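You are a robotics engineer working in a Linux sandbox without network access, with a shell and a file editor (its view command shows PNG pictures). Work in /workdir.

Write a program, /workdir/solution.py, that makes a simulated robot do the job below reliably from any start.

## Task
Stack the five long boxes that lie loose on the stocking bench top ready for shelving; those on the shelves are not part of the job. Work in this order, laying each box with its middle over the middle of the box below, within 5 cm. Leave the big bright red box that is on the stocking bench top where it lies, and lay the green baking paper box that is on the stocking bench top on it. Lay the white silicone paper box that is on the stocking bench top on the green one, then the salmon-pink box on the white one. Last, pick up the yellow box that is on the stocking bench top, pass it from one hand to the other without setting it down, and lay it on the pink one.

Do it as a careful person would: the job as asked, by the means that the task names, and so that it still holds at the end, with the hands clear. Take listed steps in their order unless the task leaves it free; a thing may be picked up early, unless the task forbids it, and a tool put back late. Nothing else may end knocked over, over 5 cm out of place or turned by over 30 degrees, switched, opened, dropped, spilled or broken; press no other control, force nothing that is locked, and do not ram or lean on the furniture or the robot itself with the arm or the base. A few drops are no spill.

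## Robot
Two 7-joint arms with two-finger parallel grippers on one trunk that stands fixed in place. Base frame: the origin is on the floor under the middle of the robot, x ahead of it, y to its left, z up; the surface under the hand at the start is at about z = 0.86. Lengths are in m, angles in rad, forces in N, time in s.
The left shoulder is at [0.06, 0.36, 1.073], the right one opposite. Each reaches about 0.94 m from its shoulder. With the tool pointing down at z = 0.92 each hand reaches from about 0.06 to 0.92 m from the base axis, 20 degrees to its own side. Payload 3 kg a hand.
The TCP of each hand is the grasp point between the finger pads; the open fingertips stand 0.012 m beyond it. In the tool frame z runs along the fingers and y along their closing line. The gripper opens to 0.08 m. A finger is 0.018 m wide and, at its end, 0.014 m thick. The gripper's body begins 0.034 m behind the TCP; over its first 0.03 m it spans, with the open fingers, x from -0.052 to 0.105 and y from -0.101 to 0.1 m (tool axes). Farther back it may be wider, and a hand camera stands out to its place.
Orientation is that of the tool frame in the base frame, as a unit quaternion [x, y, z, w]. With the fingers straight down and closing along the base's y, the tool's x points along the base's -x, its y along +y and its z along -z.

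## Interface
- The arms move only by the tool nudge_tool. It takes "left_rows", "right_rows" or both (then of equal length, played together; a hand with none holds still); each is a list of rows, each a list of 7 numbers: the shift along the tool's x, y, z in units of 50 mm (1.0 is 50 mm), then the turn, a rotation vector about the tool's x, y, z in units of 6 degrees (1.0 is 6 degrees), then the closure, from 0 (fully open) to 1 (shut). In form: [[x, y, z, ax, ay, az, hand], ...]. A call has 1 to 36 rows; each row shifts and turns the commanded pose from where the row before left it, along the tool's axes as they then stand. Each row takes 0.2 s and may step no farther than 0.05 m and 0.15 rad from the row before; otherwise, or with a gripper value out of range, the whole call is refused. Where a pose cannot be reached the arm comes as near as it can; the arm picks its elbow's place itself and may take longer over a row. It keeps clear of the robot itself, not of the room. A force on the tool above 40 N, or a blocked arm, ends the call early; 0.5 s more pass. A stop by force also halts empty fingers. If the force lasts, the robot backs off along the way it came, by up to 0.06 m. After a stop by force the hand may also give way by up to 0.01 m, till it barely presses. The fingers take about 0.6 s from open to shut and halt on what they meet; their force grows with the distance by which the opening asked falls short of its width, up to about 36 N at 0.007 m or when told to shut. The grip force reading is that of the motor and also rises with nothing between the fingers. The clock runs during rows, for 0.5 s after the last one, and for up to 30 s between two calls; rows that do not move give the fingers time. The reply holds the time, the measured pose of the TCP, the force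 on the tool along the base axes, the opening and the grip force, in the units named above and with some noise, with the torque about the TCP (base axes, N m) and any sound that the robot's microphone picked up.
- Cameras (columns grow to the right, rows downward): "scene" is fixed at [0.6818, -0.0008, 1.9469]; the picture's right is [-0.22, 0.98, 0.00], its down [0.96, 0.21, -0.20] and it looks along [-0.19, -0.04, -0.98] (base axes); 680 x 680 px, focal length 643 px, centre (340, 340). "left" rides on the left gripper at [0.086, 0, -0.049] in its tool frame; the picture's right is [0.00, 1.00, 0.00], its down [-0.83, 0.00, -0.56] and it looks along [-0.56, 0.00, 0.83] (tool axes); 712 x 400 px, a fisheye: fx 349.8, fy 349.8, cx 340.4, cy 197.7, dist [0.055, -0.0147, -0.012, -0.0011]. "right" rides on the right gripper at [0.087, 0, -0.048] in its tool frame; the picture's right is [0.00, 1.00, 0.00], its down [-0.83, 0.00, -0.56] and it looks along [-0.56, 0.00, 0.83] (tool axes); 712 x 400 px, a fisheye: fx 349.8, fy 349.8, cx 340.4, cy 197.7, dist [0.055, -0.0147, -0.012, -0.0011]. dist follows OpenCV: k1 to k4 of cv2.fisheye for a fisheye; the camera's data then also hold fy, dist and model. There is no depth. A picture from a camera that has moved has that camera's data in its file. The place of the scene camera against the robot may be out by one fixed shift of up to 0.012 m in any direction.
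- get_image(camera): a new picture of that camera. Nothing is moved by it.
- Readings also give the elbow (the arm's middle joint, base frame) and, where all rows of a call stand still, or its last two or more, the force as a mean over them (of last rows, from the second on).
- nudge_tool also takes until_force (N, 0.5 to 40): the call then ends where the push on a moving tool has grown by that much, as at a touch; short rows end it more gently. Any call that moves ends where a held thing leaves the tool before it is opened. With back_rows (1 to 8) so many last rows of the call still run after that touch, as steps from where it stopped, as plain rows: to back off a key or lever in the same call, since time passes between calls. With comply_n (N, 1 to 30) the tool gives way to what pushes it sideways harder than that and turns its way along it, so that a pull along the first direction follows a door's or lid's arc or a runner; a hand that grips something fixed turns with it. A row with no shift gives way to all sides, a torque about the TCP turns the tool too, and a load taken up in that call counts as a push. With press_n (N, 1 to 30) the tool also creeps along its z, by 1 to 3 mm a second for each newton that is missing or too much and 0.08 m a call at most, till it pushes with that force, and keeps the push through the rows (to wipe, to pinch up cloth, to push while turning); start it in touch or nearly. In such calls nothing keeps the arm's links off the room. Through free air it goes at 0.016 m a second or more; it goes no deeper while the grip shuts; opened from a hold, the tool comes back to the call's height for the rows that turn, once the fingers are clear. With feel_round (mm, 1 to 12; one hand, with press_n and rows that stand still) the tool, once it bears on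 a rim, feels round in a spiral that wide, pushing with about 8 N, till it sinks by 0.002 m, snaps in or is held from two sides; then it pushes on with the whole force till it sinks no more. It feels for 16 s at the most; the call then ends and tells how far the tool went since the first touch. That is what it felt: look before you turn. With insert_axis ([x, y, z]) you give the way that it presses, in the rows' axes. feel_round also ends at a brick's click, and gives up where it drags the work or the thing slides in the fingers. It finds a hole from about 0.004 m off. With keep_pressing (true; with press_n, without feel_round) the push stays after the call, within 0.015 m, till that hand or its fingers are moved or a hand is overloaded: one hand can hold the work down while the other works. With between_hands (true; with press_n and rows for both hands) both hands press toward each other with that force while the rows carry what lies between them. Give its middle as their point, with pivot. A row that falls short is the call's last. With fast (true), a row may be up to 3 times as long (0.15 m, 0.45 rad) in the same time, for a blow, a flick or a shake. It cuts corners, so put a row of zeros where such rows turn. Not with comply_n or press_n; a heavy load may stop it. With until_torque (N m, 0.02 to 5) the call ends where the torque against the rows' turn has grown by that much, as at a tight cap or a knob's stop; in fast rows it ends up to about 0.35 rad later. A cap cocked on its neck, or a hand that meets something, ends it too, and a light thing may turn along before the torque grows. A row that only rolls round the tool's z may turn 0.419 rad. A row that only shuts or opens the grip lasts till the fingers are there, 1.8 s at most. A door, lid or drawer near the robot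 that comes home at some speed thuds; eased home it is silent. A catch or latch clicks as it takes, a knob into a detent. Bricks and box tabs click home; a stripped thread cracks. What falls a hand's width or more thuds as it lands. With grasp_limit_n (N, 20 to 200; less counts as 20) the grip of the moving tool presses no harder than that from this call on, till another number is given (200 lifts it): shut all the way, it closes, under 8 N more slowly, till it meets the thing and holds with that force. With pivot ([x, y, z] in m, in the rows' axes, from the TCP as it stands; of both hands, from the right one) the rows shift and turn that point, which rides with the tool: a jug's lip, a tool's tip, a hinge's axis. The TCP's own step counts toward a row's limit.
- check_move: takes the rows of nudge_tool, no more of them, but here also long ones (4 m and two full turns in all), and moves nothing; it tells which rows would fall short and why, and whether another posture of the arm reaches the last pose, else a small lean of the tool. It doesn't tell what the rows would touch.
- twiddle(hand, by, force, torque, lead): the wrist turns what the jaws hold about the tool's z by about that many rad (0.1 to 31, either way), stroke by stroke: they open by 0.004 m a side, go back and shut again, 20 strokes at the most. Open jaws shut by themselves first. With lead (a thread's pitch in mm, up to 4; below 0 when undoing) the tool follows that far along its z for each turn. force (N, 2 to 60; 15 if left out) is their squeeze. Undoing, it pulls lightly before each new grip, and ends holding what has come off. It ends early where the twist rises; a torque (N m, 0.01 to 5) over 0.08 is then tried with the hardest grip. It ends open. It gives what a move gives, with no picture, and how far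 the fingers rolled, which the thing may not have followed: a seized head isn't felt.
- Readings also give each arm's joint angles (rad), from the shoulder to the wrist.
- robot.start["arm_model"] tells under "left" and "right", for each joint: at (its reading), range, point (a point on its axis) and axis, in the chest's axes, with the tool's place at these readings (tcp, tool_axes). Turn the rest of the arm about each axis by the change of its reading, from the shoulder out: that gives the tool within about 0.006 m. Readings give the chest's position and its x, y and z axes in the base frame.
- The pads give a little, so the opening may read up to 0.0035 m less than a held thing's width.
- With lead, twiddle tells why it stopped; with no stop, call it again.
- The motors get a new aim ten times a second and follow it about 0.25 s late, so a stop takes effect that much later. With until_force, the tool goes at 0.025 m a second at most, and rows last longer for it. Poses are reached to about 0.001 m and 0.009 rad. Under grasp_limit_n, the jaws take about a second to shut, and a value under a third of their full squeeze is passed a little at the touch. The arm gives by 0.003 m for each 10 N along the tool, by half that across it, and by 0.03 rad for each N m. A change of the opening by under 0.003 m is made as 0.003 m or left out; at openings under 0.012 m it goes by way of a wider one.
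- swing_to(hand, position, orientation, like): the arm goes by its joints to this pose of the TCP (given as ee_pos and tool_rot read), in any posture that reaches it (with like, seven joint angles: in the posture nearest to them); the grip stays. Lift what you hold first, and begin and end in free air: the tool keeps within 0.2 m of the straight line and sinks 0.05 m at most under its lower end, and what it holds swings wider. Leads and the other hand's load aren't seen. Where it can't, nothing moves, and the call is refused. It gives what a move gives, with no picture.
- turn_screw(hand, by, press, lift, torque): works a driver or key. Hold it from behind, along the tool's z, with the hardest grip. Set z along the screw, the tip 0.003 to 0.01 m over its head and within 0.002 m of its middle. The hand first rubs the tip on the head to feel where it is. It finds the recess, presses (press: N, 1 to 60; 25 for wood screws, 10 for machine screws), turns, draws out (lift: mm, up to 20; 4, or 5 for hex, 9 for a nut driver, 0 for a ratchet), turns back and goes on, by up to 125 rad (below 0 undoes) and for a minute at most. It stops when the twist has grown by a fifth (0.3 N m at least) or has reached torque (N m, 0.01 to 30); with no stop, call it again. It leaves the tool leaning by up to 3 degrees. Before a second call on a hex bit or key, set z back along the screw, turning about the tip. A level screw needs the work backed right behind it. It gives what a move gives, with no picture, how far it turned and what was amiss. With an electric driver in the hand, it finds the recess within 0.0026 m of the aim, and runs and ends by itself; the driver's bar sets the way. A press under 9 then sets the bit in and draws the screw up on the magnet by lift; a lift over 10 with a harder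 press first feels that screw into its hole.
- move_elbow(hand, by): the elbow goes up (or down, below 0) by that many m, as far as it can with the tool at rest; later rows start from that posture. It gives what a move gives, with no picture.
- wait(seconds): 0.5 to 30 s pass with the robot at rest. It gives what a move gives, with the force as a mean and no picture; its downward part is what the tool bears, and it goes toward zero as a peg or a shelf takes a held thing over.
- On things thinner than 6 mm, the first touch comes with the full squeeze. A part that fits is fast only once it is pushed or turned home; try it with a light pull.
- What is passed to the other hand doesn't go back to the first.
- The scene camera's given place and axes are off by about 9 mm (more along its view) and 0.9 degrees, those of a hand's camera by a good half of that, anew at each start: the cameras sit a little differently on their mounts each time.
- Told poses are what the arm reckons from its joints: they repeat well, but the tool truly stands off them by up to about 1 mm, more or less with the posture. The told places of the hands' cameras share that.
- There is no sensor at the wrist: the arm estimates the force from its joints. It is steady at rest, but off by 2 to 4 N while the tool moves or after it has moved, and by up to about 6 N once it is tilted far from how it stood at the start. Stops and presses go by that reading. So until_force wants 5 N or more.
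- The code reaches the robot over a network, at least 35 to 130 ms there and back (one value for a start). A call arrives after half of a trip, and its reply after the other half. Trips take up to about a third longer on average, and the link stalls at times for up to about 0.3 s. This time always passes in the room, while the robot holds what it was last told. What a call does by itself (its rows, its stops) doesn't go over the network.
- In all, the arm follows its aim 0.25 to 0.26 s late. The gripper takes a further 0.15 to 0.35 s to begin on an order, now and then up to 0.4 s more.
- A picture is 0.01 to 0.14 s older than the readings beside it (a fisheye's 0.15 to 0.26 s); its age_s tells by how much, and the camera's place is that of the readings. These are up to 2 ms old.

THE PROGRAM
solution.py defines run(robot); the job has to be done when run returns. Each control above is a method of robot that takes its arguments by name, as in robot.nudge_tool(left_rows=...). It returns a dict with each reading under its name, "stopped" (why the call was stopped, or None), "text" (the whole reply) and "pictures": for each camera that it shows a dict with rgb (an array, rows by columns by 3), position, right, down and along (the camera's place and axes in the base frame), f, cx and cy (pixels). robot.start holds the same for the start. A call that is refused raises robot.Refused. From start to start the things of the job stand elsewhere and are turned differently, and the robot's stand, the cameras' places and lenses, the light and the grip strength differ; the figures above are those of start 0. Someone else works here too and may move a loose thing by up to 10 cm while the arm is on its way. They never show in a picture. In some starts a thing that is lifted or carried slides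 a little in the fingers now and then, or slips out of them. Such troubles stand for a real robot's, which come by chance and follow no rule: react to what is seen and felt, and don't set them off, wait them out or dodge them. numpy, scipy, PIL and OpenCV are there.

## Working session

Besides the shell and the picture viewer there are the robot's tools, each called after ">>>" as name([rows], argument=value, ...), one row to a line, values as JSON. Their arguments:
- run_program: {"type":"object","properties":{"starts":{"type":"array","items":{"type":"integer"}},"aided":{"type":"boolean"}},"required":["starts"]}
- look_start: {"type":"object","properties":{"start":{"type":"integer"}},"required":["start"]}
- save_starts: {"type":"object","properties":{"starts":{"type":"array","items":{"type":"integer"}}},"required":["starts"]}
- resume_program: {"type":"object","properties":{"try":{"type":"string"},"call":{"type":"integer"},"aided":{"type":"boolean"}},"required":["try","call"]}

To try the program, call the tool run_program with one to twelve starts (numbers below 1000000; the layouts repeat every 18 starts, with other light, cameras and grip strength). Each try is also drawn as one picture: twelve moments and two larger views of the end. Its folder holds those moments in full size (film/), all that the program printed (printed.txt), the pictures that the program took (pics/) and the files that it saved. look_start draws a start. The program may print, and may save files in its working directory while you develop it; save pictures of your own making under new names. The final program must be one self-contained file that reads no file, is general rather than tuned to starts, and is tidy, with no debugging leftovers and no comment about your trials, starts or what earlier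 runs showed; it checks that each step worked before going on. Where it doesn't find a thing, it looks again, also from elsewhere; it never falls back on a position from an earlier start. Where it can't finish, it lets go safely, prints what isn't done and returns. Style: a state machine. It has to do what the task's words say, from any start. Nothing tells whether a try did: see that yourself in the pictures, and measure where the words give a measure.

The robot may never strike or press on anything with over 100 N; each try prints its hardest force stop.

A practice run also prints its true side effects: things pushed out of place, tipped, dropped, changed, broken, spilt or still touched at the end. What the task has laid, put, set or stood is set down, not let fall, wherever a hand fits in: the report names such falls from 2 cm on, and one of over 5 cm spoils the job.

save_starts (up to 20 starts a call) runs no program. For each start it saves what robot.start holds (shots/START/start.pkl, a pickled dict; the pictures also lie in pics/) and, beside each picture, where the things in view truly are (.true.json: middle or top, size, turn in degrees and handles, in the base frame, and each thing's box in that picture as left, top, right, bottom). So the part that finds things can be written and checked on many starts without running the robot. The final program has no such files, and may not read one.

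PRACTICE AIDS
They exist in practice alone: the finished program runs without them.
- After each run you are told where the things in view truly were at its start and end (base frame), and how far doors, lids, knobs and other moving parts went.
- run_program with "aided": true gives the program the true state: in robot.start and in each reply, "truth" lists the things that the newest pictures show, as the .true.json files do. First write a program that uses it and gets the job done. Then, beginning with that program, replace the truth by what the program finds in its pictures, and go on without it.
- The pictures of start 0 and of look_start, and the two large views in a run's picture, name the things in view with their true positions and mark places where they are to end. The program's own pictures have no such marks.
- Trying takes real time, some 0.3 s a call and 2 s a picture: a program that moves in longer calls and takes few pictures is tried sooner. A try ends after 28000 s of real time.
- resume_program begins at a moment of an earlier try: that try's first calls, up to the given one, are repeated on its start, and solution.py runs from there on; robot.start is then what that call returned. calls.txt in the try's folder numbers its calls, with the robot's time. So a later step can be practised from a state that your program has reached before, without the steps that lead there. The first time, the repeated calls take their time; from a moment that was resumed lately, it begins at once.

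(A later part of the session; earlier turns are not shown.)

```bash
cd /workdir; cat src/c_body.py src/d_plan.py
```

```text
# ---------------------------------------------------------------- the robot's body

FULL_OPENING = 0.08
GRIP_LIMIT = 20    # N; the cartons give way under a harder grip
ARM_LENGTH = 0.719   # from the shoulder to the wrist
WRIST_OFFSET = 0.088  # from the wrist to the tool's z axis
HAND_LENGTH = 0.207  # from there to the TCP
DOWN = np.diag([1.0, -1.0, -1.0])


def other_hand(hand):
    return "left" if hand == "right" else "right"


def shoulder(hand):
    return np.array([0.06, HANDS[hand] * 0.36, 1.073])


def upright_tool(position, yaw):
    return Frame(np.array(position, float), turn(yaw * UP) @ DOWN)


def parking(hand):
    """Out of the scene camera's way, with the hand's camera looking across the bench."""
    return upright_tool([0.37, HANDS[hand] * 0.58, 1.2], HANDS[hand] * 90 * DEG)


def reach_left(hand, tool):
    """How much farther the arm could stretch."""
    x, y, z = tool.local(shoulder(hand))
    return ARM_LENGTH - np.hypot(np.hypot(x, y) - WRIST_OFFSET, z + HAND_LENGTH)


def within_reach(hand, tool, spare=0.008):
    """The pose, drawn level towards the shoulder as far as need be."""
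    for _ in range(3):
        inward = unit((shoulder(hand) - tool.centre) * [1, 1, 0])
        tool = tool.moved(inward * max(0.0, spare - reach_left(hand, tool)))
    return tool


def wrist_twist(hand, tool):
    """The tool's yaw at which the last joint is in the middle of its range, and the turn from it."""
    x, y, _ = tool.centre - shoulder(hand)
    middle = np.arctan2(y, x) + HANDS[hand] * 135 * DEG
    return middle, wrap(tool.yaw - middle)


def hand_points(hand, tool, opening):
    """Points on the undersides of the fingers, the gripper, its camera, the wrist and the forearm."""
    fingers = [[x, side * (opening / 2 + thickness), z] for x, side, (thickness, z) in
               product((-0.01, 0.01), (-1, 1), ((0, 0.012), (0.014, 0.012), (0.02, -0.012), (0.027, -0.03)))]
    body = grid([-0.03, 0.03], np.linspace(-0.102, 0.102, 9), [-0.034])
    fittings = [[x, y, z] for (x, z), y in product(((-0.052, -0.047), (0.07, -0.04), (0.105, -0.04)), (-0.016, 0.016))]
    wrist = tool.world(WRIST_OFFSET * unit(tool.local(shoulder(hand)) * [1, 1, 0]) - [0, 0, HAND_LENGTH])
    back = unit((shoulder(hand) - wrist) * [1, 1, 0])
    rise = np.clip(0.06 + 2.5 * reach_left(hand, tool), 0.06, 0.45)
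    along, aside = np.hsplit(grid(np.arange(-0.05, 0.27, 0.05), [-0.08, -0.04, 0, 0.04, 0.08, 0.12]), 2)
    arm = wrist + along * back + aside * HANDS[hand] * np.cross(UP, back) + (rise * np.maximum(along, 0) - 0.075) * UP
    return np.vstack([tool.world(np.vstack([fingers, body, fittings])), arm])


def clearance(points, boxes):
    """The least distance by which the points pass beside or over the boxes."""
    return min((np.maximum(box.beside(points), box.above(points)).min() for box in boxes), default=1.0)


def joint_frames(model, readings, hand):
    """A point on each joint's axis, and the axis, in the base frame."""
    axes, origin = np.array(readings["chest axes"]).T, np.array(readings["chest position"])
    frames = []
    for angle, rest, point, axis in zip(readings[f"{hand}_joint angles"], model["at"], model["point"], model["axis"]):
        frames.append((origin + axes @ point, axes @ axis))
        axes = axes @ turn((angle - rest) * np.array(axis))
        origin = frames[-1][0] - axes @ point
    return frames


def pose_numbers(hand, tool):
    """Place, yaw and lean. The yaw is unwrapped so that no straight blend passes the joint's stop."""
    yaw = sum(wrist_twist(hand, tool))
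    lean = Rotation.from_matrix(upright_tool(tool.centre, yaw).axes.T @ tool.axes).as_rotvec()
    return np.r_[tool.centre, yaw, lean]


def numbers_pose(numbers):
    return upright_tool(numbers[:3], numbers[3]).shifted([0, 0, 0, *numbers[4:]])


def still_rows(*closures):
    return [[0.0] * 6 + [closure] for closure in closures]


class Arms:
    """The robot's controls, by poses instead of rows."""

    def __init__(self, robot):
        self.robot = robot
        self.readings = robot.start
        self.models = robot.start["arm_model"]
        self.cameras = {name: Camera(name) for name in ("scene", *HANDS)}
        self.aims = {hand: self.tool(hand) for hand in HANDS}
        self.closure = dict.fromkeys(HANDS, 0.0)

    def tool(self, hand):
        return Frame(np.array(self.readings[f"{hand}_ee_pos"]),
                     Rotation.from_quat(self.readings[f"{hand}_tool_rot"]).as_matrix())

    def opening(self, hand):
        return self.readings[f"{hand}_gripper_width"]

    def holds(self, hand, name):
        return (self.readings[f"{hand}_grasp_force"] > 6
                and abs(self.opening(hand) - SIZES[name][1] + 0.001) < 0.007)

    def look(self, camera):
        return self.view(camera, self.robot.get_image(camera=camera))

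    def view(self, camera, reply):
        return View(self.cameras[camera], reply["pictures"][camera], self._balls(camera))

    def _balls(self, camera):
        """Balls (x, y, z, radius) that cover the parts of the robot that the camera may see."""
        balls = []

        def limb(start, end, radius):
            count = int(np.linalg.norm(end - start) / (0.6 * radius)) + 2
            balls.extend([*centre, radius] for centre in np.linspace(start, end, count))

        for hand, side in HANDS.items():
            tool, finger = self.tool(hand), self.opening(hand) / 2 + 0.008
            parts = [([0, y * finger, 0.003], [0, y * (finger + 0.01), -0.035], 0.016) for y in (-1, 1)]
            if hand != camera:
                parts += [([0, -0.08, -0.065], [0, 0.08, -0.065], 0.045),
                          ([-0.035, 0, -0.05], [0.095, 0, -0.055], 0.028),
                          ([0, 0, -0.11], [0, 0, -0.26], 0.062),
                          ([0, 0, -0.13], [0, side * 0.06, -0.13], 0.05)]
                frames = joint_frames(self.models[hand], self.readings, hand)
                elbow, (wrist, hinge) = frames[3][0], frames[5]
                bulge = -side * 0.075 * hinge
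                limb(shoulder(hand), elbow, 0.10)
                limb(elbow, (elbow + wrist) / 2, 0.09)
                limb((elbow + wrist + bulge) / 2, wrist + bulge, 0.075)
                limb(wrist + bulge, wrist, 0.07)
                limb(wrist, tool.world(np.array([0, 0, -HAND_LENGTH])), 0.07)
            for start, end, radius in parts:
                limb(*tool.world(np.array([start, end])), radius)
        return np.array(balls)

    def _nudge(self, rows_by_hand, **options):
        rows = {f"{hand}_rows": rows for hand, rows in rows_by_hand.items()}
        try:
            self.readings = self.robot.nudge_tool(**rows, grasp_limit_n=GRIP_LIMIT, **options)
        except self.robot.Refused as refusal:
            raise Setback(f"a move was refused: {refusal}") from refusal
        return self.readings["stopped"]

    def set_opening(self, hand, opening):
        self.closure[hand] = 1 - opening / FULL_OPENING
        for _ in range(3):
            self._nudge({hand: still_rows(self.closure[hand], self.closure[hand])})
            if abs(self.opening(hand) - opening) < 0.004 or (not opening and self.readings[f"{hand}_grasp_force"] > 10):
                break

    def swap_grips(self, giver, taker):
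        """Shut one hand, and open the other as soon as that is done: a carton is crushed by both grips."""
        self.closure.update({giver: 0.0, taker: 1.0})
        self._nudge({giver: still_rows(1.0, 0.0), taker: still_rows(1.0, 1.0)})

    def follow(self, hand, poses, step=0.045, **options):
        """Move through the poses, starting and ending gently. Returns why it stopped, or None."""
        pose = self.aims[hand]
        numbers = np.array([pose_numbers(hand, each) for each in (pose, *poses)])
        legs = np.diff(numbers, axis=0)
        turning = np.abs(legs[:, 3]) + np.linalg.norm(legs[:, 4:], axis=1)
        spans = np.maximum(np.linalg.norm(legs[:, :3], axis=1) / step, turning / (3 * step)) + 1e-6
        marks = np.r_[0, np.cumsum(spans)]
        count = int(marks[-1]) + 3
        paces = np.minimum(np.minimum(np.arange(1, count + 1), np.arange(count, 0, -1)), 3)
        rows = []
        for mark in np.cumsum(paces) / paces.sum() * marks[-1]:
            after = numbers_pose(np.array([np.interp(mark, marks, column) for column in numbers.T]))
            change = pose.inverse() @ after
            rotation = Rotation.from_matrix(change.axes).as_rotvec()
            rows.append([*map(float, np.r_[change.centre / 0.05, rotation / (6 * DEG)]), self.closure[hand]])
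            pose = after
        rows += still_rows(self.closure[hand])
        for first in range(0, len(rows), 36):
            stopped = self._nudge({hand: rows[first:first + 36]}, **options)
            if stopped:
                break
        on_aim = not stopped and self.tool(hand).near(pose, 0.004, 2 * DEG)
        self.aims[hand] = pose if on_aim else self.tool(hand)
        return stopped

    def move(self, hand, poses, step=0.045):
        """Move through the poses in free air."""
        stopped = self.follow(hand, poses, step)
        if not stopped and not self.tool(hand).near(poses[-1], 0.005, 2 * DEG):
            stopped = self.follow(hand, poses[-1:], step)
        if stopped or not self.tool(hand).near(poses[-1], 0.012, 4 * DEG):
            raise Setback(f"the {hand} hand did not get there: {stopped or 'it fell short'}")

    def ease_to(self, hand, pose):
        """Move slowly to the pose, stopping at a touch. Returns whether the hand got there."""
        for step in (0.005, 0.002):
            if not self.follow(hand, [pose], step, until_force=9):
                break
        return self.tool(hand).near(pose, 0.005, 3 * DEG)

    def touch_down(self, hand, pose, leeway=0.02):
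        """Sink till the hand or its load bears on something. Returns whether that was near the pose."""
        for _ in range(3):
            touched = self.follow(hand, [pose.moved(-0.022 * UP)], 0.003, until_force=6)
            height = self.tool(hand).centre[2] - pose.centre[2]
            if not touched or height < 0.005:
                break
        return bool(touched) and height < leeway


# ---------------------------------------------------------------- planning

PASS_TILT = 14 * DEG    # both wrists lean outward, so that the fingers can be close together
PASS_DEPTH = 0.018
GIVER_OFFSET = 0.047    # from the middle of the box; much more, and it tips in the fingers
TAKER_OFFSET = 0.041
PASS_FOOT = BENCH_Z + 0.07
CARRY_FOOT = BENCH_Z + 0.045
CLUTTER_TOP = BENCH_Z + 0.10
LAY_HEIGHT = 0.04       # of a box over its goal, as it comes in from the side
SIGHT_HEIGHT = 0.15     # of the TCP over its place on a box, for a look at that box
ROLL_LEAN = 34 * DEG    # of a box on its edge; any more, and the gripper's body meets the bench
AWKWARD = 4.5           # the cost from which a grip is better avoided


@dataclass(frozen=True)
class Grip:
    """How a hand takes a box from above, with its fingers on the long sides."""
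    way: int            # whether the hand's camera lies along the box's axis (1) or against it (-1)
    offset: float       # of the fingers from the box's middle, towards the camera
    depth: float        # of the TCP under the box's top
    opening: float      # of the fingers before they shut
    tilt: float = 0.0   # of the wrist towards the camera
    lean: float = 0.0   # of the wrist across the box; the pads then hold by their edges, so only near the middle

    def tool(self, box):
        axes = turn([self.lean, 0, 0]) @ np.diag([self.way, -self.way, -1]) @ turn([0, -self.tilt, 0])
        return box @ Frame(np.array([self.way * self.offset, 0, box.half[2] - self.depth]), axes)

    def shut(self):
        return replace(self, lean=0.0)

    @property
    def cost(self):
        return (30 * abs(self.offset) + 100 * (0.023 - self.depth) + 60 * (FULL_OPENING - self.opening)
                + 5 * abs(self.tilt) + 14 * abs(self.lean))


@dataclass(frozen=True)
class Press:
    """How a hand sets its fingertips on a box's top, one behind the other, to draw it over the bench."""
    way: int            # on which side of the box the hand's camera lies
    offset: float       # of the fingers from the box's middle
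    tilt: float         # of the wrist towards the camera
    opening: float = FULL_OPENING

    def tool(self, box):
        axes = turn(self.way * 90 * DEG * UP) @ DOWN @ turn([0, -self.tilt, 0])
        fingertip = np.array([0.009, 0, 0.012])
        return box @ Frame(np.array([self.offset, 0, box.half[2]]) - axes @ fingertip, axes)

    @property
    def cost(self):
        return 20 * abs(self.offset) + 2 * self.tilt


def grips(name, giving=False):
    """The ways to take a box, the most secure first."""
    openings = (FULL_OPENING, SIZES[name][1] + 0.012)
    if giving:
        ways = product((1, -1), [GIVER_OFFSET], [PASS_DEPTH], openings, [PASS_TILT])
    else:
        offsets, depths = (0, -0.02, 0.02, -0.03, 0.03, -0.038, 0.038), (0.023, 0.019, 0.015)
        ways = [*product((1, -1), offsets, depths, openings),
                *product((1, -1), offsets, [0.018], openings, (-8 * DEG, 8 * DEG)),
                *product((1, -1), offsets[:3], depths, openings, [0], np.array([-5, 5, -11, 11]) * DEG)]
    return sorted((Grip(*way) for way in ways), key=lambda grip: grip.cost)


def taker_grip(giver_grip):
    return Grip(-giver_grip.way, TAKER_OFFSET, PASS_DEPTH, FULL_OPENING, PASS_TILT)


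@dataclass
class Errand:
    """One box to be taken somewhere."""
    name: str
    hand: str
    grip: object  # a Grip, or a Press
    goal: Box
    cost: float
    stacking: bool = False
    rolling: bool = False
    meeting: Box = None  # where it is passed to the other hand, if it is


def cheapest(errands):
    return min((errand for errand in errands if errand.cost < np.inf), key=lambda errand: errand.cost, default=None)


def stack_of(boxes):
    """The boxes that lie as they should, from the bottom up."""
    stack = [boxes["red"]]
    for name in ORDER[1:]:
        if name not in boxes or not stack[-1].bears_squarely(boxes[name]):
            break
        stack.append(boxes[name])
    return stack


def stages(boxes, name):
    """How the other boxes lie now, and after each one is stacked, till it is this box's turn."""
    future, stack = dict(boxes), stack_of(boxes)
    layouts = [apart_from(future, name)]
    for index in range(len(stack), ORDER.index(name)):
        future[ORDER[index]] = future[ORDER[index - 1]].carrying(ORDER[index])
        layouts.append(apart_from(future, name))
    return layouts


def apart_from(boxes, *names):
    return [box for name, box in boxes.items() if name not in names]


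def overhead(hand, tool, boxes, back=0.0):
    """An upright pose well above the tool's and clear of the boxes, for a look from close by."""
    pose = upright_tool(tool.centre + SIGHT_HEIGHT * UP, tool.yaw).shifted([back, 0, 0, 0, 0, 0])
    while clearance(hand_points(hand, within_reach(hand, pose), FULL_OPENING), boxes) < 0.025:
< truncated lines 341-431 >
...           place = Box.flat(box.name, xy, 90 * DEG, PASS_FOOT)
            cost = (np.linalg.norm(xy - box.centre[:2]) + np.linalg.norm(xy - goal.centre[:2]) + abs(xy[1])
                    + 2 * ramp(self.bench.inland(place.centre), 0.12, 0.02)
                    + ramp(self.bench.room(place.underside()).min(), 0.03, 0)
                    + 2 * ramp(min(other.beside(place.underside()).min() for other in obstacles), 0.10, 0))
            options.append((cost, place))
        for _, place in sorted(options, key=lambda option: option[0]):
            right = taker_grip(grip).tool(place)
            tools = (("left", grip.tool(place)), ("right", right), ("right", right.moved([0, -0.08, 0.1])))
            if clearance(place.underside(), obstacles) > 0.03 and all(
                    self.pose_cost(hand, tool, FULL_OPENING, obstacles, 0.025) < np.inf for hand, tool in tools):
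                return place
        return None

    def hand_over(self, box, goal, obstacles):
        """The best errand that takes the box to the goal through both hands, or None."""
        place = self.meeting_place(box, goal, obstacles)
        errands = []
        for hand, grip in product(HANDS, grips(box.name, giving=True) if place else ()):
            meeting = place if grip.way == HANDS[hand] else place.reversed()
            cost = grip.cost + self.pose_cost(hand, grip.tool(box), grip.opening, obstacles)
            swing = pose_numbers(hand, grip.tool(box))[3] - pose_numbers(hand, grip.tool(meeting))[3]
            end_cost, end = self.best_end(other_hand(hand), taker_grip(grip), meeting, goal, obstacles)
            errands.append(Errand(box.name, hand, grip, end, cost + 0.4 * abs(swing) + end_cost, meeting=meeting))
        return cheapest(errands)

    def stacking(self, box, goal, obstacles):
        """The best errand that lays the box on the stack, or None."""
        if box.name == ORDER[-1] and not self.taker:
            errand = self.hand_over(box, goal, obstacles)
        else:
            errand = self.carry(box, goal, obstacles, self.hands_for(box))
        return errand and replace(errand, stacking=True)

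    def free_spots(self, box, obstacles, stack):
        """Places on the bare bench for the box, clear of the stack at its full height; the best first."""
        tower = Box.flat("red", stack.centre, stack.yaw, BENCH_Z + 0.25)
        places = grid(np.arange(0.36, 0.88, 0.02), np.arange(-0.7, 0.5, 0.02), [BENCH_Z])
        spots = []
        for yaw in np.arange(0, 180, 15) * DEG:
            shape = Box.flat(box.name, (0, 0), yaw)
            feet = places[:, None] + shape.underside() * [1, 1, 0]
            jaws = places[:, None] + grid([-0.03, 0.03], np.linspace(-0.1, 0.1, 5), [0]) @ shape.axes.T
            room = self.bench.room(feet).min(1)
            gap = np.min([other.beside(feet).min(1) for other in obstacles], axis=0)
            head_room = tower.beside(jaws).min(1)
            costs = (np.linalg.norm(places[:, :2] - box.centre[:2], axis=1)
                     + 0.5 * np.linalg.norm(places[:, :2] - stack.centre[:2], axis=1)
                     + 0.15 * abs(wrap(yaw - box.yaw, np.pi)) + 0.1 * abs(wrap(yaw - stack.yaw, np.pi))
                     + 0.15 * (ramp(room, 0.05, 0.015) + ramp(gap, 0.08, 0.035) + ramp(head_room, 0.05, 0.015)
                               + ramp(self.bench.inland(places), 0.12, 0.04)))
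            good = (room > 0.015) & (gap > 0.035) & (head_room > 0.015)
            spots += [(cost, place, yaw) for cost, place in zip(costs[good], places[good])]
        spots.sort(key=lambda spot: spot[0])
        return (Box.flat(box.name, place, yaw) for _, place, yaw in spots)

    def set_aside(self, box, boxes, keep_clear=()):
        """An errand that lays the box where it is in no one's way and can be stacked from, or None."""
        obstacles = apart_from(boxes, box.name)
        pile = [boxes["red"]]
        for name in ORDER[1:ORDER.index(box.name) + 1]:
            pile.append(pile[-1].carrying(name))
        goal = pile.pop()
        movers = [hand for hand in self.hands_for(box) if self.take_cost(box, obstacles, [hand]) < np.inf]
        pickers = [hand for hand in self.hands_for(box) if self.take_cost(goal, pile, [hand]) < np.inf]
        if box.name == ORDER[-1] and not self.taker:
            pickers = [other_hand(hand) for hand in pickers]
        for spot in self.free_spots(box, [*obstacles, *keep_clear], boxes["red"]) if movers and pickers else ():
            costs = self.take_cost(spot, obstacles, movers, 1.0), self.take_cost(spot, obstacles + pile, pickers, 1.0)
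            if max(costs) < 1:
                errand = self.carry(box, spot, obstacles, movers)
                if errand:
                    return errand
        return None

    def can_roll(self, hand, grip, place, obstacles):
        """Whether the hand has room to roll the box from this place, without the arm folding up."""
        leaning = grip.tool(place.tipped(ROLL_LEAN))
        for tool in (*roll_stroke(leaning, place), leaning, grip.tool(place)):
            points = hand_points(hand, tool, FULL_OPENING)
            if (reach_left(hand, tool) > 0.44 or self.bench.cluttered(points[points[:, 2] < CLUTTER_TOP]).any()
                    or self.pose_cost(hand, tool, FULL_OPENING, obstacles, 0.01) > 2):
                return False
        return True

    def turn_over(self, box, boxes):
        """An errand that rolls the box by a quarter turn towards its y axis, on the bare bench; or None."""
        obstacles = apart_from(boxes, box.name)
        takes = [Errand(box.name, hand, grip, box, grip.cost + self.pose_cost(hand, grip.tool(box), grip.opening, obstacles))
                 for hand, grip in product(self.hands_for(box), grips(box.name)) if grip.depth < 0.02 and not grip.tilt]
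        takes = [cheapest(take for take in takes if (take.hand, take.grip.way) == kind) for kind in product(HANDS, (1, -1))]
        takes = sorted(filter(None, takes), key=lambda take: take.cost)
        for spot in self.free_spots(box, obstacles, boxes["red"]) if takes else ():
            for place in (spot.rolled(-1), spot.reversed().rolled(-1)):
                if self.bench.room(place.underside()).min() > 0.005 and clearance(place.underside(), obstacles) > 0.012:
                    for take in takes:
                        if (self.can_roll(take.hand, take.grip.shut(), place, obstacles)
                                and self.take_cost(spot, obstacles, limit=3.0) < np.inf):
                            return replace(take, goal=place, rolling=True)
        return None

    def pull_clear(self, box, boxes):
        """An errand that draws a box which lies too close to another to where it can be taken, or None."""
        obstacles = apart_from(boxes, box.name)
        if box.foot > BENCH_Z + 0.008 or box.slope > 3 * DEG or any(box.bears(other) for other in obstacles):
            return None
        presses = [Press(*way) for way in product((1, -1), (0, -0.05, 0.05), np.array([0, 15, 28, 36]) * DEG)]
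        starts = [(press.cost + self.pose_cost(hand, press.tool(box), press.opening, obstacles), hand, press)
                  for hand, press in product(self.hands_for(box), presses)]
        starts = sorted((start for start in starts if start[0] < np.inf), key=lambda start: start[0])[:8]

        def gaps(place):
            return np.array([other.beside(place.underside()).min() for other in obstacles])

        errands, least_gaps = [], np.minimum(gaps(box) - 0.002, 0.01)
        least_room = min(self.bench.room(box.underside()).min() - 0.001, 0.008)
        farthest = 0.04 if self.bench.may_lie_on_paper(box) else 0.2  # a sheet under it would be dragged along
        for heading in np.arange(0, 360, 30) * DEG:
            movers = starts
            for distance in np.arange(0.02, farthest + 0.01, 0.02):
                goal = box.shifted([distance * np.cos(heading), distance * np.sin(heading), 0, 0, 0, 0])
                movers = [(cost, hand, press) for cost, hand, press in movers
                          if self.pose_cost(hand, press.tool(goal), press.opening, obstacles) < np.inf]
                if (not movers or (gaps(goal) < least_gaps).any() or self.bench.inland(goal.centre) < 0.045
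                        or self.bench.room(goal.underside()).min() < least_room):
                    break
                cost, hand, press = movers[0]
                errands.append(Errand(box.name, hand, press, goal,
                                      cost + 15 * distance + self.take_cost(goal, obstacles, limit=3.0)))
        return cheapest(errands)

    def free_up(self, box, boxes):
        """An errand after which the box is easier to take, or None."""
        if self.take_cost(box, apart_from(boxes, box.name)) < AWKWARD + 1:
            return self.set_aside(box, boxes) or self.pull_clear(box, boxes)
        return self.pull_clear(box, boxes) or self.set_aside(box, boxes)

    def next_errand(self, boxes):
        """The next box onto the stack; or first, whatever has to be moved for that. None if stuck."""
        stack = stack_of(boxes)
        box = boxes[ORDER[len(stack)]]
        obstacles = apart_from(boxes, box.name)
        loose = [other for other in obstacles if other not in stack]
        on_top = [other for other in loose if any(below.bears(other) for below in (box, *stack))]
        if on_top:
            return self.set_aside(max(on_top, key=lambda other: other.top), boxes)
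        for other in loose:
            costs = [self.take_cost(other, layout) for layout in stages(boxes, other.name)]
            if costs[-1] >= max(AWKWARD, costs[0] + 1) and costs[0] <= min(costs):
                errand = self.free_up(other, boxes)
                if errand:
                    return errand
        errand = self.take_cost(box, obstacles) > AWKWARD + 1 and self.pull_clear(box, boxes)
        errand = errand or self.stacking(box, stack[-1].carrying(box.name), obstacles) or self.free_up(box, boxes)
        if errand:
            return errand
        for other in loose + stack[1:][-1:]:
            rest = {each.name: each for each in apart_from(boxes, other.name)}
            freeing = self.free_up(box, rest)
            errand = freeing and (self.set_aside(other, boxes, [freeing.goal]) or self.pull_clear(other, boxes))
            if errand:
                return errand
        if self.taker:
            self.taker = None
            return self.next_errand(boxes)
        return None

    def side_view(self, box, side, boxes):
        """A hand and its pose for a look at the box's top and at one long side; None if there is none."""
        tool = upright_tool(box.centre, box.yaw + side * 90 * DEG)
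        stands = [(hand, overhead(hand, tool, boxes, 0.06)) for hand in HANDS]
        costs = [self.pose_cost(hand, pose.moved(-0.03 * UP), FULL_OPENING, []) + 30 * np.linalg.norm(pose.centre - box.centre)
                 for hand, pose in stands]
        return stands[np.argmin(costs)] if min(costs) < np.inf else None

    def risk(self, hand, tool, obstacles, held):
        """The cost of a metre's travel here: by the carton, or where a held box had better not fall."""
        parts = swept_parts(hand, tool, held)
        cost = sum(80 * ramp(self.bench.off_carton(part), 0.035, -0.035) ** 2 for part in parts)
        if held:
            gap = min((box.beside(parts[1]).min() for box in obstacles), default=1.0)
            cost += ramp(gap, 0.06, 0.0) + 10 * ramp(self.bench.inland(tool.world(held.centre)), 0.06, 0.0)
        return cost

    def route(self, hand, start, goal, obstacles, held=None):
        """Poses from start to goal: straight as seen from above, or bent where that is safer."""
        ends = np.array([pose_numbers(hand, start), pose_numbers(hand, goal)])
        length = np.linalg.norm(ends[1, :2] - ends[0, :2]) + 0.2 * abs(ends[1, 3] - ends[0, 3])
        marks = np.linspace(0, length, int(length / 0.012) + 2)
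        best, best_cost = None, np.inf
        for bend in (0.0, 0.06, -0.06, 0.12, 0.18):
            if abs(bend) >= best_cost:
                break
            numbers = np.linspace(*ends, len(marks))
            numbers[:, 0] -= np.sign(bend) * np.minimum(abs(bend), np.minimum(marks, length - marks))
            strides = np.maximum(np.linalg.norm(np.gradient(numbers[:, :2], axis=0), axis=1), marks[1])
            poses = self.lifted(hand, numbers, marks, obstacles, held)
            cost = abs(bend) + strides @ [self.risk(hand, pose, obstacles, held) for pose in poses]
            if cost < best_cost:
                best, best_cost = poses, cost
        return best + [goal]

    def lifted(self, hand, numbers, marks, obstacles, held):
        """The poses along a way, as high as it takes. A held box goes no higher than that."""
        if held is not None:
            numbers[:, 2] = BENCH_Z
        gap = 0.03 if held is not None else 0.04
        for _ in range(2):
            needed = []
            for pose in (within_reach(hand, numbers_pose(row)) for row in numbers):
                points = np.vstack(swept_parts(hand, pose, held))
                lifts = [0.0, CARRY_FOOT - points[:, 2].min(), *(CLUTTER_TOP - points[self.bench.cluttered(points), 2])]
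                for box in obstacles:
                    lifts.extend(LAY_HEIGHT - box.above(points[box.beside(points) < gap]))
                needed.append(pose.centre[2] + max(lifts))
            numbers[:, 2] = np.max(needed - 3 * np.abs(marks[:, None] - marks), axis=1)
        return [within_reach(hand, numbers_pose(row)) for row in numbers]

    def side_step(self, hand, held, start, goal, obstacles):
        """A pose beside the stack, in which the scene camera sees both the stack and the held box.

        Should the box slip out there, it had best fall where it can be taken again.
        """
        options = []
        for side in (-0.16, -0.145, -0.13, 0.13, 0.145, 0.16):
            place = goal.shifted([0, side, 0, 0, 0, 0]).moved(LAY_HEIGHT * UP)
            tool = place @ held.inverse()
            fallen = Box.flat(place.name, place.centre, place.yaw)
            cost = (np.linalg.norm(place.centre[:2] - start.centre[:2]) - 2 * abs(side)
                    + 0.5 * (goal.local(start.centre)[1] * side < -0.008)
                    + 2 * ramp(self.bench.inland(place.centre), 0.07, 0.01)
                    + 0.3 * ramp(min(box.beside(place.underside()).min() for box in obstacles), 0.02, 0)
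                    + 0.08 * min(self.take_cost(fallen, obstacles, limit=5.0), 7.0)
                    + 0.6 * self.bench.cluttered(place.underside()).any()
                    + 3 * ramp(self.bench.off_carton(np.vstack(swept_parts(hand, tool, held))), 0.05, 0.01)
                    + 5 * max(0.0, 0.02 - reach_left(hand, tool)))
            options.append((cost, within_reach(hand, tool, 0.015)))
        return min(options, key=lambda option: option[0])[1]
```

```bash
cd /workdir; cat src/e_job.py
```

```text
# ---------------------------------------------------------------- the job

MAX_SETBACKS = 30
MAX_STEPS = 500
CARRY_STEP = 0.035   # m in a row, with a box in the hand
PULL_FORCE = 8       # N on a box's top, to draw it over the bench
NEAREST_SIGHT = 0.021  # a hand's camera makes nothing of a face that is closer than this
LOOKOUTS = {"right": ((0.50, -0.50), (0.70, -0.55), (0.50, -0.80), (0.60, -0.20)),
            "left": ((0.50, 0.50), (0.68, 0.50), (0.50, 0.75), (0.60, 0.20))}


class State(Enum):
    SURVEY = auto()   # look over the whole bench
    PLAN = auto()     # choose the next errand
    INSPECT = auto()  # see whether a box that has fallen is still the right way up
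    SIGHT = auto()    # look at the box from close by
    PULL = auto()     # draw it clear of its neighbour
    GRASP = auto()    # take it and lift it
    PASS = auto()     # pass it to the other hand
    AIM = auto()      # bring it beside the stack and look at both
    LAY = auto()      # set it down and let go
    ROLL = auto()     # or set it on its edge and let it over, if its lid is not on top
    VERIFY = auto()   # see that it lies as it should
    RECOVER = auto()  # get the hands free after a setback
    DONE = auto()
    GIVE_UP = auto()


class Job:
    """The state machine. Each state's method does its step, checks it and names the next state."""

    def __init__(self, robot):
        self.arms = Arms(robot)
        self.first_views = [self.arms.view(hand, robot.start) for hand in HANDS]
        self.planner = None
        self.boxes = {}         # where the boxes lie, but for a held one
        self.first_places = {}  # where they lay at first
        self.untouched = set()  # the names of those that still lie there
        self.outlines = []      # all that the cameras have seen of them there
        self.errand = None
        self.hand = None        # the hand at work
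        self.held = None        # the box in that hand, in the tool's axes
        self.dropped = None     # the name of a box that was last known to be in a hand
        self.doubted = None     # a box's place that the last look before a grasp did not bear out
        self.survey_due = True
        self.setbacks = 0

    def run(self):
        steps = {State.SURVEY: self.survey, State.PLAN: self.plan, State.INSPECT: self.inspect, State.SIGHT: self.sight,
                 State.PULL: self.pull, State.GRASP: self.grasp, State.PASS: self.pass_over,
                 State.AIM: self.aim, State.LAY: self.lay, State.ROLL: self.roll,
                 State.VERIFY: self.verify, State.RECOVER: self.recover}
        state = State.SURVEY
        for _ in range(MAX_STEPS):
            try:
                state = steps[state]()
            except Setback as setback:
                print(f"Setback in {state.name.lower()}: {setback}")
                self.setbacks += 1
                state = State.RECOVER if self.setbacks < MAX_SETBACKS else State.GIVE_UP
            if state in (State.DONE, State.GIVE_UP):
                break
        if state is State.DONE:
            print("The five boxes are stacked.")
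        else:
            self.give_up()

    # ---- moving

    def travel(self, hand, goal):
        """Take a hand, and the box in it if there is one, to a pose by a clear way."""
        held = self.held if hand == self.hand else None
        start = self.arms.aims[hand]
        if self.planner:
            poses = self.planner.route(hand, start, goal, self.boxes.values(), held)
        else:
            poses = [start.moved(max(0.0, goal.centre[2] - 0.1 - start.centre[2]) * UP), goal]
        self.arms.move(hand, poses, CARRY_STEP if held else 0.045)
        if held:
            self.check_hold()

    def park(self, *hands):
        for hand in hands:
            if not self.arms.tool(hand).near(parking(hand), 0.02, 5 * DEG):
                self.travel(hand, parking(hand))

    def descend(self, tool, height):
        """Bring the hand at work over the pose, and then straight down to that height above it."""
        hand = self.hand
        if abs(self.arms.opening(hand) - self.errand.grip.opening) > 0.004:
            self.arms.set_opening(hand, self.errand.grip.opening)
        rise = self.arms.aims[hand].centre[2] - tool.centre[2]
        self.arms.move(hand, [within_reach(hand, tool.moved(lift * UP), 0.003) for lift in (rise, height)], 0.03)

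    def withdraw(self, hand, opening=FULL_OPENING, outward=0.0):
        """Open the fingers and lift them clear of the box between them."""
        self.arms.set_opening(hand, opening)
        tool = self.arms.aims[hand]
        self.arms.move(hand, [within_reach(hand, tool.moved(0.05 * UP + outward * tool.axes[:, 0]), 0.003)], 0.02)

    def let_go(self, box):
        self.boxes[box.name] = box
        self.held = self.dropped = None
        self.withdraw(self.hand, FULL_OPENING if self.errand.stacking else self.errand.grip.opening)

    def check_hold(self):
        if not self.arms.holds(self.hand, self.held.name):
            raise Setback(f"the {self.held.name} box is no longer in the fingers")

    def held_box(self):
        return self.arms.tool(self.hand) @ self.held

    # ---- finding the boxes

    def in_the_way(self, name):
        """The boxes that may hide this one."""
        held = [self.held_box()] if self.held and self.held.name != name else []
        return apart_from(self.boxes, name) + held

    def is_covered(self, box):
        return any(box.bears(other) and abs(wrap(box.yaw - other.yaw, np.pi)) < 20 * DEG
                   for other in self.boxes.values())

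    def settled(self, found):
        """The fit, made again lying flat unless something props the box up."""
        box, others = found.box, self.in_the_way(found.box.name)
        floors = [BENCH_Z] + [other.top for other in others if other.beside(box.centre) < 0.005]
        floor = min(floors, key=lambda level: abs(level - box.foot))
        sunken = box.corners()[:, 2].min() < BENCH_Z - 0.012
        gaps = [other.beside(box.underside()).min() for other in others]
        gaps.append(self.planner.bench.room(box.underside()).min() if self.planner else 0.0)
        if not sunken and min(gaps) < 0.01 and (abs(floor - box.foot) > 0.016 or box.slope > 3 * DEG):
            return found
        views = [outline.view for outline in found.outlines]
        return fit(Box.flat(box.name, box.centre, box.yaw, floor), views, LYING, others)

    def find_again(self, view, box, radius=0.13):
        """The fit of a box at or near its known place and at the same height, or None."""
        others = self.in_the_way(box.name)
        aslant = box.slope > 3 * DEG
        found = fit(box, [view], ANYHOW if aslant else LYING, others)
        if aslant:
            return self.settled(found) if found.sides > 30 and found.support > 0.7 else None
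        if found.sides > 30 and found.support > 0.88:
            return found
        found, merit = find(view, box, radius, 45 * DEG, LYING, others)
        return found if merit > 0.15 and found.support > 0.65 else None

    def find_anywhere(self, view, name):
        guess = Box.flat(name, (0.6, -0.08), 0.0)
        found, merit = find(view, guess, 0.7, 90 * DEG, LEVEL, self.in_the_way(name))
        return self.settled(found) if merit > 0.2 else None

    def find_close_up(self, view, box):
        """The fit of a box under the hand's camera; aslant or at another height only if that is clear."""
        best = self.find_again(view, box)
        needed = best.support + 0.15 if best else 0.65
        for rise in (0.0, 0.03, 0.06, -0.03):
            if needed < 1 and box.foot + rise > BENCH_Z - 0.01:
                guess = Box.flat(box.name, box.centre, box.yaw, box.foot + rise)
                free, merit = find(view, guess, 0.13, 45 * DEG, ANYHOW, self.in_the_way(box.name))
                free = merit > 0.15 and self.settled(free)
                if free and free.support > needed:
                    best, needed = free, free.support
        return best

    def looked_twice(self, box):
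        """Whether the box was doubted at this place before, and has been sighted there again since."""
        before, self.doubted = self.doubted, box
        return before is not None and before.name == box.name and before.near(box, 0.006, 1.5 * DEG)

    def notice_moves(self, view, skip=None):
        """Follow the boxes that the view shows to have been moved. Returns their names."""
        moved = []
        for name, box in list(self.boxes.items()):
            if name == skip or self.is_covered(box):
                continue
            found = self.find_again(view, box)
            if (found and not found.box.near(box, 0.015, 3 * DEG) and found.ends >= 4 and found.support > 0.8
                    and (view.colour_share(found.box, self.in_the_way(name)) or 0) > 0.6
                    and self.relocate(view, found.box)):
                moved.append(name)
        return moved

    def relocate(self, view, box, alone=False):
        """Note a box's new place, if it can rest there. Returns whether it can.

        The boxes under it have gone with it, unless the view shows the lowest to have stayed.
        """
        before = self.boxes[box.name]
        beneath = sorted((other for other in self.boxes.values() if other.bears(before) and self.is_covered(other)),
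                         key=lambda other: other.foot)
        if beneath:
            carried = [box @ before.inverse() @ other for other in beneath]
            around = [other for other in self.in_the_way(box.name) if other not in beneath] + [box]
            stayed, gone = (fit(pile[0], [view], LYING, around + pile[1:]).support for pile in (beneath, carried))
            if not alone and stayed < gone + 0.1:
                self.boxes.update((other.name, other) for other in carried)
            elif beneath[-1].beside(box.centre) > 0.005:
                return False
        self.boxes[box.name] = box
        self.untouched.discard(box.name)
        return True

    def stack_has_moved(self, scene):
        """Follow the box that the held one is to lie on. Returns whether it has been moved."""
        below = self.boxes[ORDER[ORDER.index(self.held.name) - 1]]
        if below.name in self.notice_moves(scene):
            return True
        share = scene.colour_share(below, self.in_the_way(below.name))
        if share is not None and share < 0.1 and not self.find_again(scene, below, 0.01):
            raise Setback(f"the {below.name} box is no longer on top of the stack")
        return False

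    def recount_stack(self, view, pile):
        """Find the top of what was stacked, and keep the boxes under it. Returns whether it was found."""
        for height in reversed(range(len(pile))):
            guess = pile[height]
            found, merit = find(view, guess, 0.15, 90 * DEG, LYING)
            if merit < 0.15:
                continue
            in_place = found.box.near(guess, 0.015, 3 * DEG) or found.box.reversed().near(guess, 0.015, 3 * DEG)
            on_bench = Box.flat(guess.name, guess.centre, guess.yaw)
            if in_place or not height or merit > find(view, on_bench, 0.3, 90 * DEG, LYING)[1]:
                self.boxes = {box.name: box for box in pile[:height + 1]}
                loose = guess.name == self.dropped or not height
                if (in_place and not loose) or self.relocate(view, found.box, alone=loose):
                    return True
        return False

    def calibrate(self, views, radius):
        """Fit the cameras' errors and the boxes' first places to each other, with these views added."""
        count = len(self.outlines)
        for view in views:
            seen = dict(self.boxes)
            for _ in range(2):
                fits = []
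                for name in sorted(self.untouched):
                    found, merit = find(view, seen[name], radius, 4 * DEG, LEVEL, apart_from(seen, name))
                    if merit > 0.15 and found.support > 0.6 and found.box.near(self.boxes[name], 1.5 * radius, 4 * DEG):
                        seen[name] = found.box
                        fits.append(found)
            self.outlines += [found.outlines[0] for found in fits]
        if len(self.outlines) > count:
            self.first_places, _ = adjust(self.first_places, self.outlines, 2 * LYING, list(self.arms.cameras.values()))
            self.boxes.update((name, self.first_places[name]) for name in self.untouched)

    # ---- seeing a held box

    def between_fingers(self, box, shift_back=0.0):
        """The box put square and midway between the fingers of the hand at work, in that tool's axes."""
        held = self.arms.tool(self.hand).inverse() @ box.shifted([-shift_back, 0, 0, 0, 0, 0])
        across = np.array([0.0, np.sign(held.axes[1, 1]), 0.0])
        along = unit(held.axes[:, 0] * [1, 0, 1])
        axes = np.column_stack([along, across, np.cross(along, across)])
        return replace(held, centre=held.centre * [1, 0, 1], axes=axes)

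    def sense_sag(self):
        """See from the hand at work how far the box has sunk and tipped in its fingers."""
        view, guess = self.arms.look(self.hand), self.held_box()
        found = fit_held(guess, self.arms.tool(self.hand).centre, view)
        distance = found.box.local(view.frame()[0])[2] - guess.half[2]
        if distance > NEAREST_SIGHT and found.support > 0.75 and found.sides >= 12:
            self.held = self.between_fingers(found.box, guess.local(found.box.centre)[0])

    def sense_shift(self, scene):
        """See in the scene how far the box has slid along between the fingers."""
        box = self.held_box()
        others = self.in_the_way(box.name)
        (match, score), = search(scene, box, 0.13, 0.0, others)
        along, across, _ = box.local(match.centre)
        if score > 0.1 and abs(across) < 0.02:
            found = fit(box.shifted([along, 0, 0, 0, 0, 0]), [scene], LYING * [1, 0.2, 0, 0, 0, 0.2], others)
            if found.ends >= 4 and found.support > 0.6:
                self.held = self.between_fingers(found.box)

    def watch_hold(self):
        """See from the free hand how the box sits in the other. Returns whether it was seen."""
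        self.check_hold()
        view = self.arms.look(other_hand(self.hand))
        found = fit(self.held_box(), [view], HELD, reaches=(0.02, 0.01, 0.005, 0.003))
        if found.support > 0.6:
            self.held = self.between_fingers(found.box)
        return found.support > 0.6

    # ---- the states

    def survey(self):
        self.park(*HANDS)
        scene = self.arms.look("scene")
        pile = stack_of(self.boxes) if "red" in self.boxes else []
        if pile and ORDER[len(pile):len(pile) + 1] == (self.dropped,):
            pile.append(pile[-1].carrying(self.dropped))
        if not self.recount_stack(scene, pile) and pile:
            hand = max(HANDS, key=lambda hand: reach_left(hand, upright_tool(pile[-1].centre, 0)))
            yaw = parking(hand).yaw + wrap(pile[-1].yaw - parking(hand).yaw, np.pi)
            self.travel(hand, overhead(hand, upright_tool(pile[-1].centre + 0.03 * UP, yaw), pile))
            view = self.arms.look(hand)
            self.park(hand)
            if not self.recount_stack(view, pile):
                self.boxes = {}
        self.dropped = None
        for name in ("red", "green", "yellow", "pink", "white"):
            found = None if name in self.boxes else self.find_anywhere(scene, name)
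            if found:
                self.boxes[name] = found.box
        if not self.planner and self.boxes:
            self.first_places = {name: Box.flat(name, box.centre, box.yaw) for name, box in self.boxes.items()}
            self.untouched = set(self.boxes)
            self.calibrate([scene, *self.first_views, *map(self.arms.look, HANDS)], 0.06)
            self.planner = Planner(Bench(scene, self.boxes.values()))
        for hand, places in LOOKOUTS.items():
            for xy in places:
                missing = [name for name in ORDER if name not in self.boxes]
                if missing:
                    self.travel(hand, within_reach(hand, upright_tool([*xy, 1.2], parking(hand).yaw)))
                    view = self.arms.look(hand)
                    for found in filter(None, (self.find_anywhere(view, name) for name in missing)):
                        self.boxes[found.box.name] = found.box
            self.park(hand)
        self.survey_due = False
        return State.PLAN

    def plan(self):
        if self.survey_due:
            return State.SURVEY
        if "red" not in self.boxes or not self.planner:
            raise Setback("the red box is not to be seen")
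        height = len(stack_of(self.boxes))
        if height == len(ORDER):
            return State.DONE
        if ORDER[height] not in self.boxes:
            raise Setback(f"the {ORDER[height]} box is not to be seen")
        self.errand = self.planner.next_errand(self.boxes)
        if not self.errand:
            raise Setback(f"there is no way to take the {ORDER[height]} box")
        self.hand = self.errand.hand
        return State.SIGHT

    def inspect(self):
        box = self.boxes[self.errand.name]
        for side in (1, -1):
            stand = self.planner.side_view(box, side, self.boxes.values())
            if stand:
                hand, pose = stand
                self.park(other_hand(hand))
                self.travel(hand, pose)
                self.arms.look(hand)
        return State.PLAN

    def sight(self):
        hand, box = self.hand, self.boxes[self.errand.name]
        self.park(other_hand(hand))
        for back in (0.0, -0.08, 0.15):
            self.travel(hand, overhead(hand, self.errand.grip.tool(box), self.boxes.values(), back))
            view = self.arms.look(hand)
            self.calibrate([view], 0.01)
            found = self.find_close_up(view, self.boxes[box.name])
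            if found and found.ends >= 4:
                self.boxes[box.name] = found.box
                self.untouched.discard(box.name)
                if self.notice_moves(view, box.name) or not found.box.near(box, 0.01, 2.5 * DEG):
                    return State.PLAN
                return State.PULL if isinstance(self.errand.grip, Press) else State.GRASP
        raise Setback(f"the {box.name} box is not where it was")

    def pull(self):
        hand, box, goal = self.hand, self.boxes[self.errand.name], self.errand.goal
        tool = self.errand.grip.tool(box)
        self.descend(tool, 0.015)
        if not self.arms.touch_down(hand, tool):
            self.planner.failed.append(tool)
            raise Setback(f"the fingertips did not come to rest on the {box.name} box")
        shift = (goal.centre - box.centre) * [1, 1, 0]
        stopped = self.arms.follow(hand, [self.arms.aims[hand].moved(shift)], 0.006, press_n=PULL_FORCE)
        if stopped:
            raise Setback(f"the {box.name} box would not be drawn aside: {stopped}")
        self.let_go(box.moved(shift))
        return State.VERIFY

    def grasp(self):
        hand, grip, box = self.hand, self.errand.grip, self.boxes[self.errand.name]
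        tool = grip.tool(box)
        self.descend(tool, grip.depth + 0.03)
        found = self.find_close_up(self.arms.look(hand), box)
        in_place = found and found.box.near(box, 0.03, 2.5 * DEG) and abs(box.local(found.box.centre)[1]) < 0.007
        if not in_place and not self.looked_twice(box):
            return State.SIGHT
        if not self.arms.ease_to(hand, tool):
            self.planner.failed.append(tool)
            raise Setback(f"the hand met something on its way down to the {box.name} box")
        self.arms.set_opening(hand, 0.0)
        if not self.arms.holds(hand, box.name):
            raise Setback(f"the fingers did not shut on the {box.name} box")
        expected = grip.shut().tool(box).inverse() @ self.boxes.pop(box.name)
        self.held, self.dropped = expected, box.name
        self.arms.move(hand, [within_reach(hand, tool.moved(0.03 * UP), 0.003)], 0.012)
        self.check_hold()
        scene = self.arms.look("scene")
        self.sense_sag()
        self.sense_shift(scene)
        self.notice_moves(scene)
        if not self.held.near(expected, 0.03, 6 * DEG) or expected.local(self.held.centre)[2] < -0.014:
            self.arms.touch_down(hand, tool)
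            self.let_go(self.held_box())
            raise Setback(f"the {box.name} box sat badly in the fingers")
        if self.errand.rolling:
            return State.ROLL
        return State.PASS if self.errand.meeting else State.AIM if self.errand.stacking else State.LAY

    def pass_over(self):
        giver, taker, name = self.hand, other_hand(self.hand), self.errand.name
        grip, outward = taker_grip(self.errand.grip), np.array([0.0, HANDS[taker], 0.0])
        self.travel(giver, self.errand.meeting @ self.held.inverse())
        self.arms.set_opening(taker, grip.opening)
        self.travel(taker, grip.tool(self.held_box()).moved(0.1 * UP + 0.08 * outward))
        if not self.watch_hold():
            raise Setback(f"the {taker} hand does not see the {name} box in the {giver} one")
        box, giving = self.held_box(), self.arms.tool(giver)
        grip = replace(grip, offset=GIVER_OFFSET + TAKER_OFFSET + grip.way * box.local(giving.centre)[0])
        if grip.offset > TAKER_OFFSET + 0.016:
            raise Setback(f"the {name} box has slid too far to be passed")
        tool = grip.tool(box)
        self.arms.move(taker, [tool.moved(0.045 * UP + away * outward) for away in (0.04, 0.018)], 0.025)
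        self.check_hold()
        if not self.arms.ease_to(taker, tool):
            raise Setback(f"the {taker} hand met something on its way to the {name} box")
        self.arms.set_opening(taker, SIZES[name][1] + 0.009)
        self.check_hold()
        self.arms.swap_grips(giver, taker)
        if not self.arms.holds(taker, name):
            raise Setback(f"the {taker} hand did not get hold of the {name} box")
        self.hand = taker
        self.held = self.between_fingers(box)
        self.withdraw(giver, outward=0.02)
        self.check_hold()
        self.planner.taker = taker
        self.arms.move(giver, [within_reach(giver, giving.moved(0.1 * UP - 0.08 * outward))])
        self.watch_hold()
        self.park(giver)
        self.check_hold()
        return State.AIM

    def aim(self):
        errand = self.errand
        for _ in range(3):
            goal = self.boxes[ORDER[ORDER.index(errand.name) - 1]].carrying(errand.name)
            errand.goal = goal if abs(wrap(goal.yaw - errand.goal.yaw)) < 90 * DEG else goal.reversed()
            self.travel(self.hand, self.planner.side_step(self.hand, self.held, self.held_box(), errand.goal,
                                                          list(self.boxes.values())))
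            scene = self.arms.look("scene")
            self.sense_sag()
            self.sense_shift(scene)
            if not self.stack_has_moved(scene):
                return State.LAY
        raise Setback("the stack does not stay in its place")

    def lay(self):
        hand, goal = self.hand, self.errand.goal
        self.travel(hand, within_reach(hand, (goal @ self.held.inverse()).moved(LAY_HEIGHT * UP), 0.003))
        self.sense_sag()
        tool = goal @ self.held.inverse()
        self.arms.follow(hand, [tool.moved(0.012 * UP)], 0.005, until_force=9)
        self.check_hold()
        at_rest = self.arms.touch_down(hand, tool, 0.035)
        self.check_hold()
        if not at_rest:
            raise Setback(f"the {goal.name} box did not come to rest where it should")
        if self.errand.stacking and self.stack_has_moved(self.arms.look("scene")):
            self.arms.move(hand, [within_reach(hand, tool.moved(LAY_HEIGHT * UP), 0.003)], 0.012)
            return State.AIM
        self.let_go(goal)
        return State.VERIFY

    def roll(self):
        hand, goal = self.hand, self.errand.goal
        self.travel(hand, within_reach(hand, (goal @ self.held.inverse()).moved(LAY_HEIGHT * UP), 0.003))
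        self.sense_sag()
        tool = goal.tipped(ROLL_LEAN) @ self.held.inverse()
        self.arms.move(hand, [tool.moved(0.02 * UP)], 0.025)
        self.check_hold()
        if not self.arms.touch_down(hand, tool):
            raise Setback(f"the {goal.name} box did not come to rest on its edge")
        self.boxes[goal.name] = goal.rolled(1)
        self.held = self.dropped = None
        for opening, pose in zip((SIZES[goal.name][1] + 0.012, FULL_OPENING), roll_stroke(self.arms.aims[hand], goal)):
            self.arms.set_opening(hand, opening)
            self.arms.ease_to(hand, pose)
        self.arms.move(hand, [within_reach(hand, upright_tool(pose.centre + 0.08 * UP, tool.yaw))], 0.03)
        return State.INSPECT

    def verify(self):
        hand, box = self.hand, self.boxes[self.errand.name]
        self.travel(hand, overhead(hand, upright_tool(box.centre, self.arms.tool(hand).yaw), self.boxes.values()))
        view, others = self.arms.look(hand), self.in_the_way(box.name)
        found = fit(box, [view], LYING, others)
        as_laid = (found.support > 0.4 and found.box.near(box, 0.012, 2 * DEG)
                   and (view.colour_share(box, others) or 0) > 0.5)
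        if found.support > 0.85 or not as_laid:
            found = self.find_close_up(view, box)
            if not found or abs(found.box.foot - box.foot) > 0.012:
                raise Setback(f"the {box.name} box does not lie where it was laid")
            self.boxes[box.name] = found.box
        self.survey_due |= self.errand.stacking and box.name == ORDER[-1]
        return State.PLAN

    def recover(self):
        self.survey_due = True
        self.untouched.clear()
        if self.held and not self.arms.holds(self.hand, self.held.name):
            self.held = None
        for hand in HANDS:
            if not (self.held and hand == self.hand) and self.arms.tool(hand).centre[2] < parking(hand).centre[2] - 0.01:
                self.withdraw(hand, outward=0.02 if self.held else 0.0)
        if not self.held:
            return State.SURVEY
        self.park(other_hand(self.hand))
        obstacles = list(self.boxes.values())
        for spot in self.planner.free_spots(self.held_box(), obstacles, self.boxes["red"]):
            for goal in sorted((spot, spot.reversed()), key=lambda end: abs(wrap(end.yaw - self.held_box().yaw))):
                if self.planner.pose_cost(self.hand, goal @ self.held.inverse(), FULL_OPENING, obstacles) < 1.5:
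                    self.errand = replace(self.errand, goal=goal, stacking=False, rolling=False, meeting=None)
                    return State.LAY
        return State.GIVE_UP

    def give_up(self):
        """Set down what is held, clear the hands and say what is left to do."""
        with suppress(Setback):
            if self.recover() is State.LAY:
                self.lay()
        with suppress(Setback):
            if self.held:
                self.arms.touch_down(self.hand, self.arms.tool(self.hand).moved((BENCH_Z - self.held_box().foot) * UP))
                self.let_go(self.held_box())
        for hand in HANDS:
            with suppress(Setback):
                self.park(hand)
        height = len(stack_of(self.boxes)) if "red" in self.boxes else 1
        print("Not done. Not seen to be stacked:", ", ".join(ORDER[height:]) or "the last look at the stack failed")


def run(robot):
    Job(robot).run()
```

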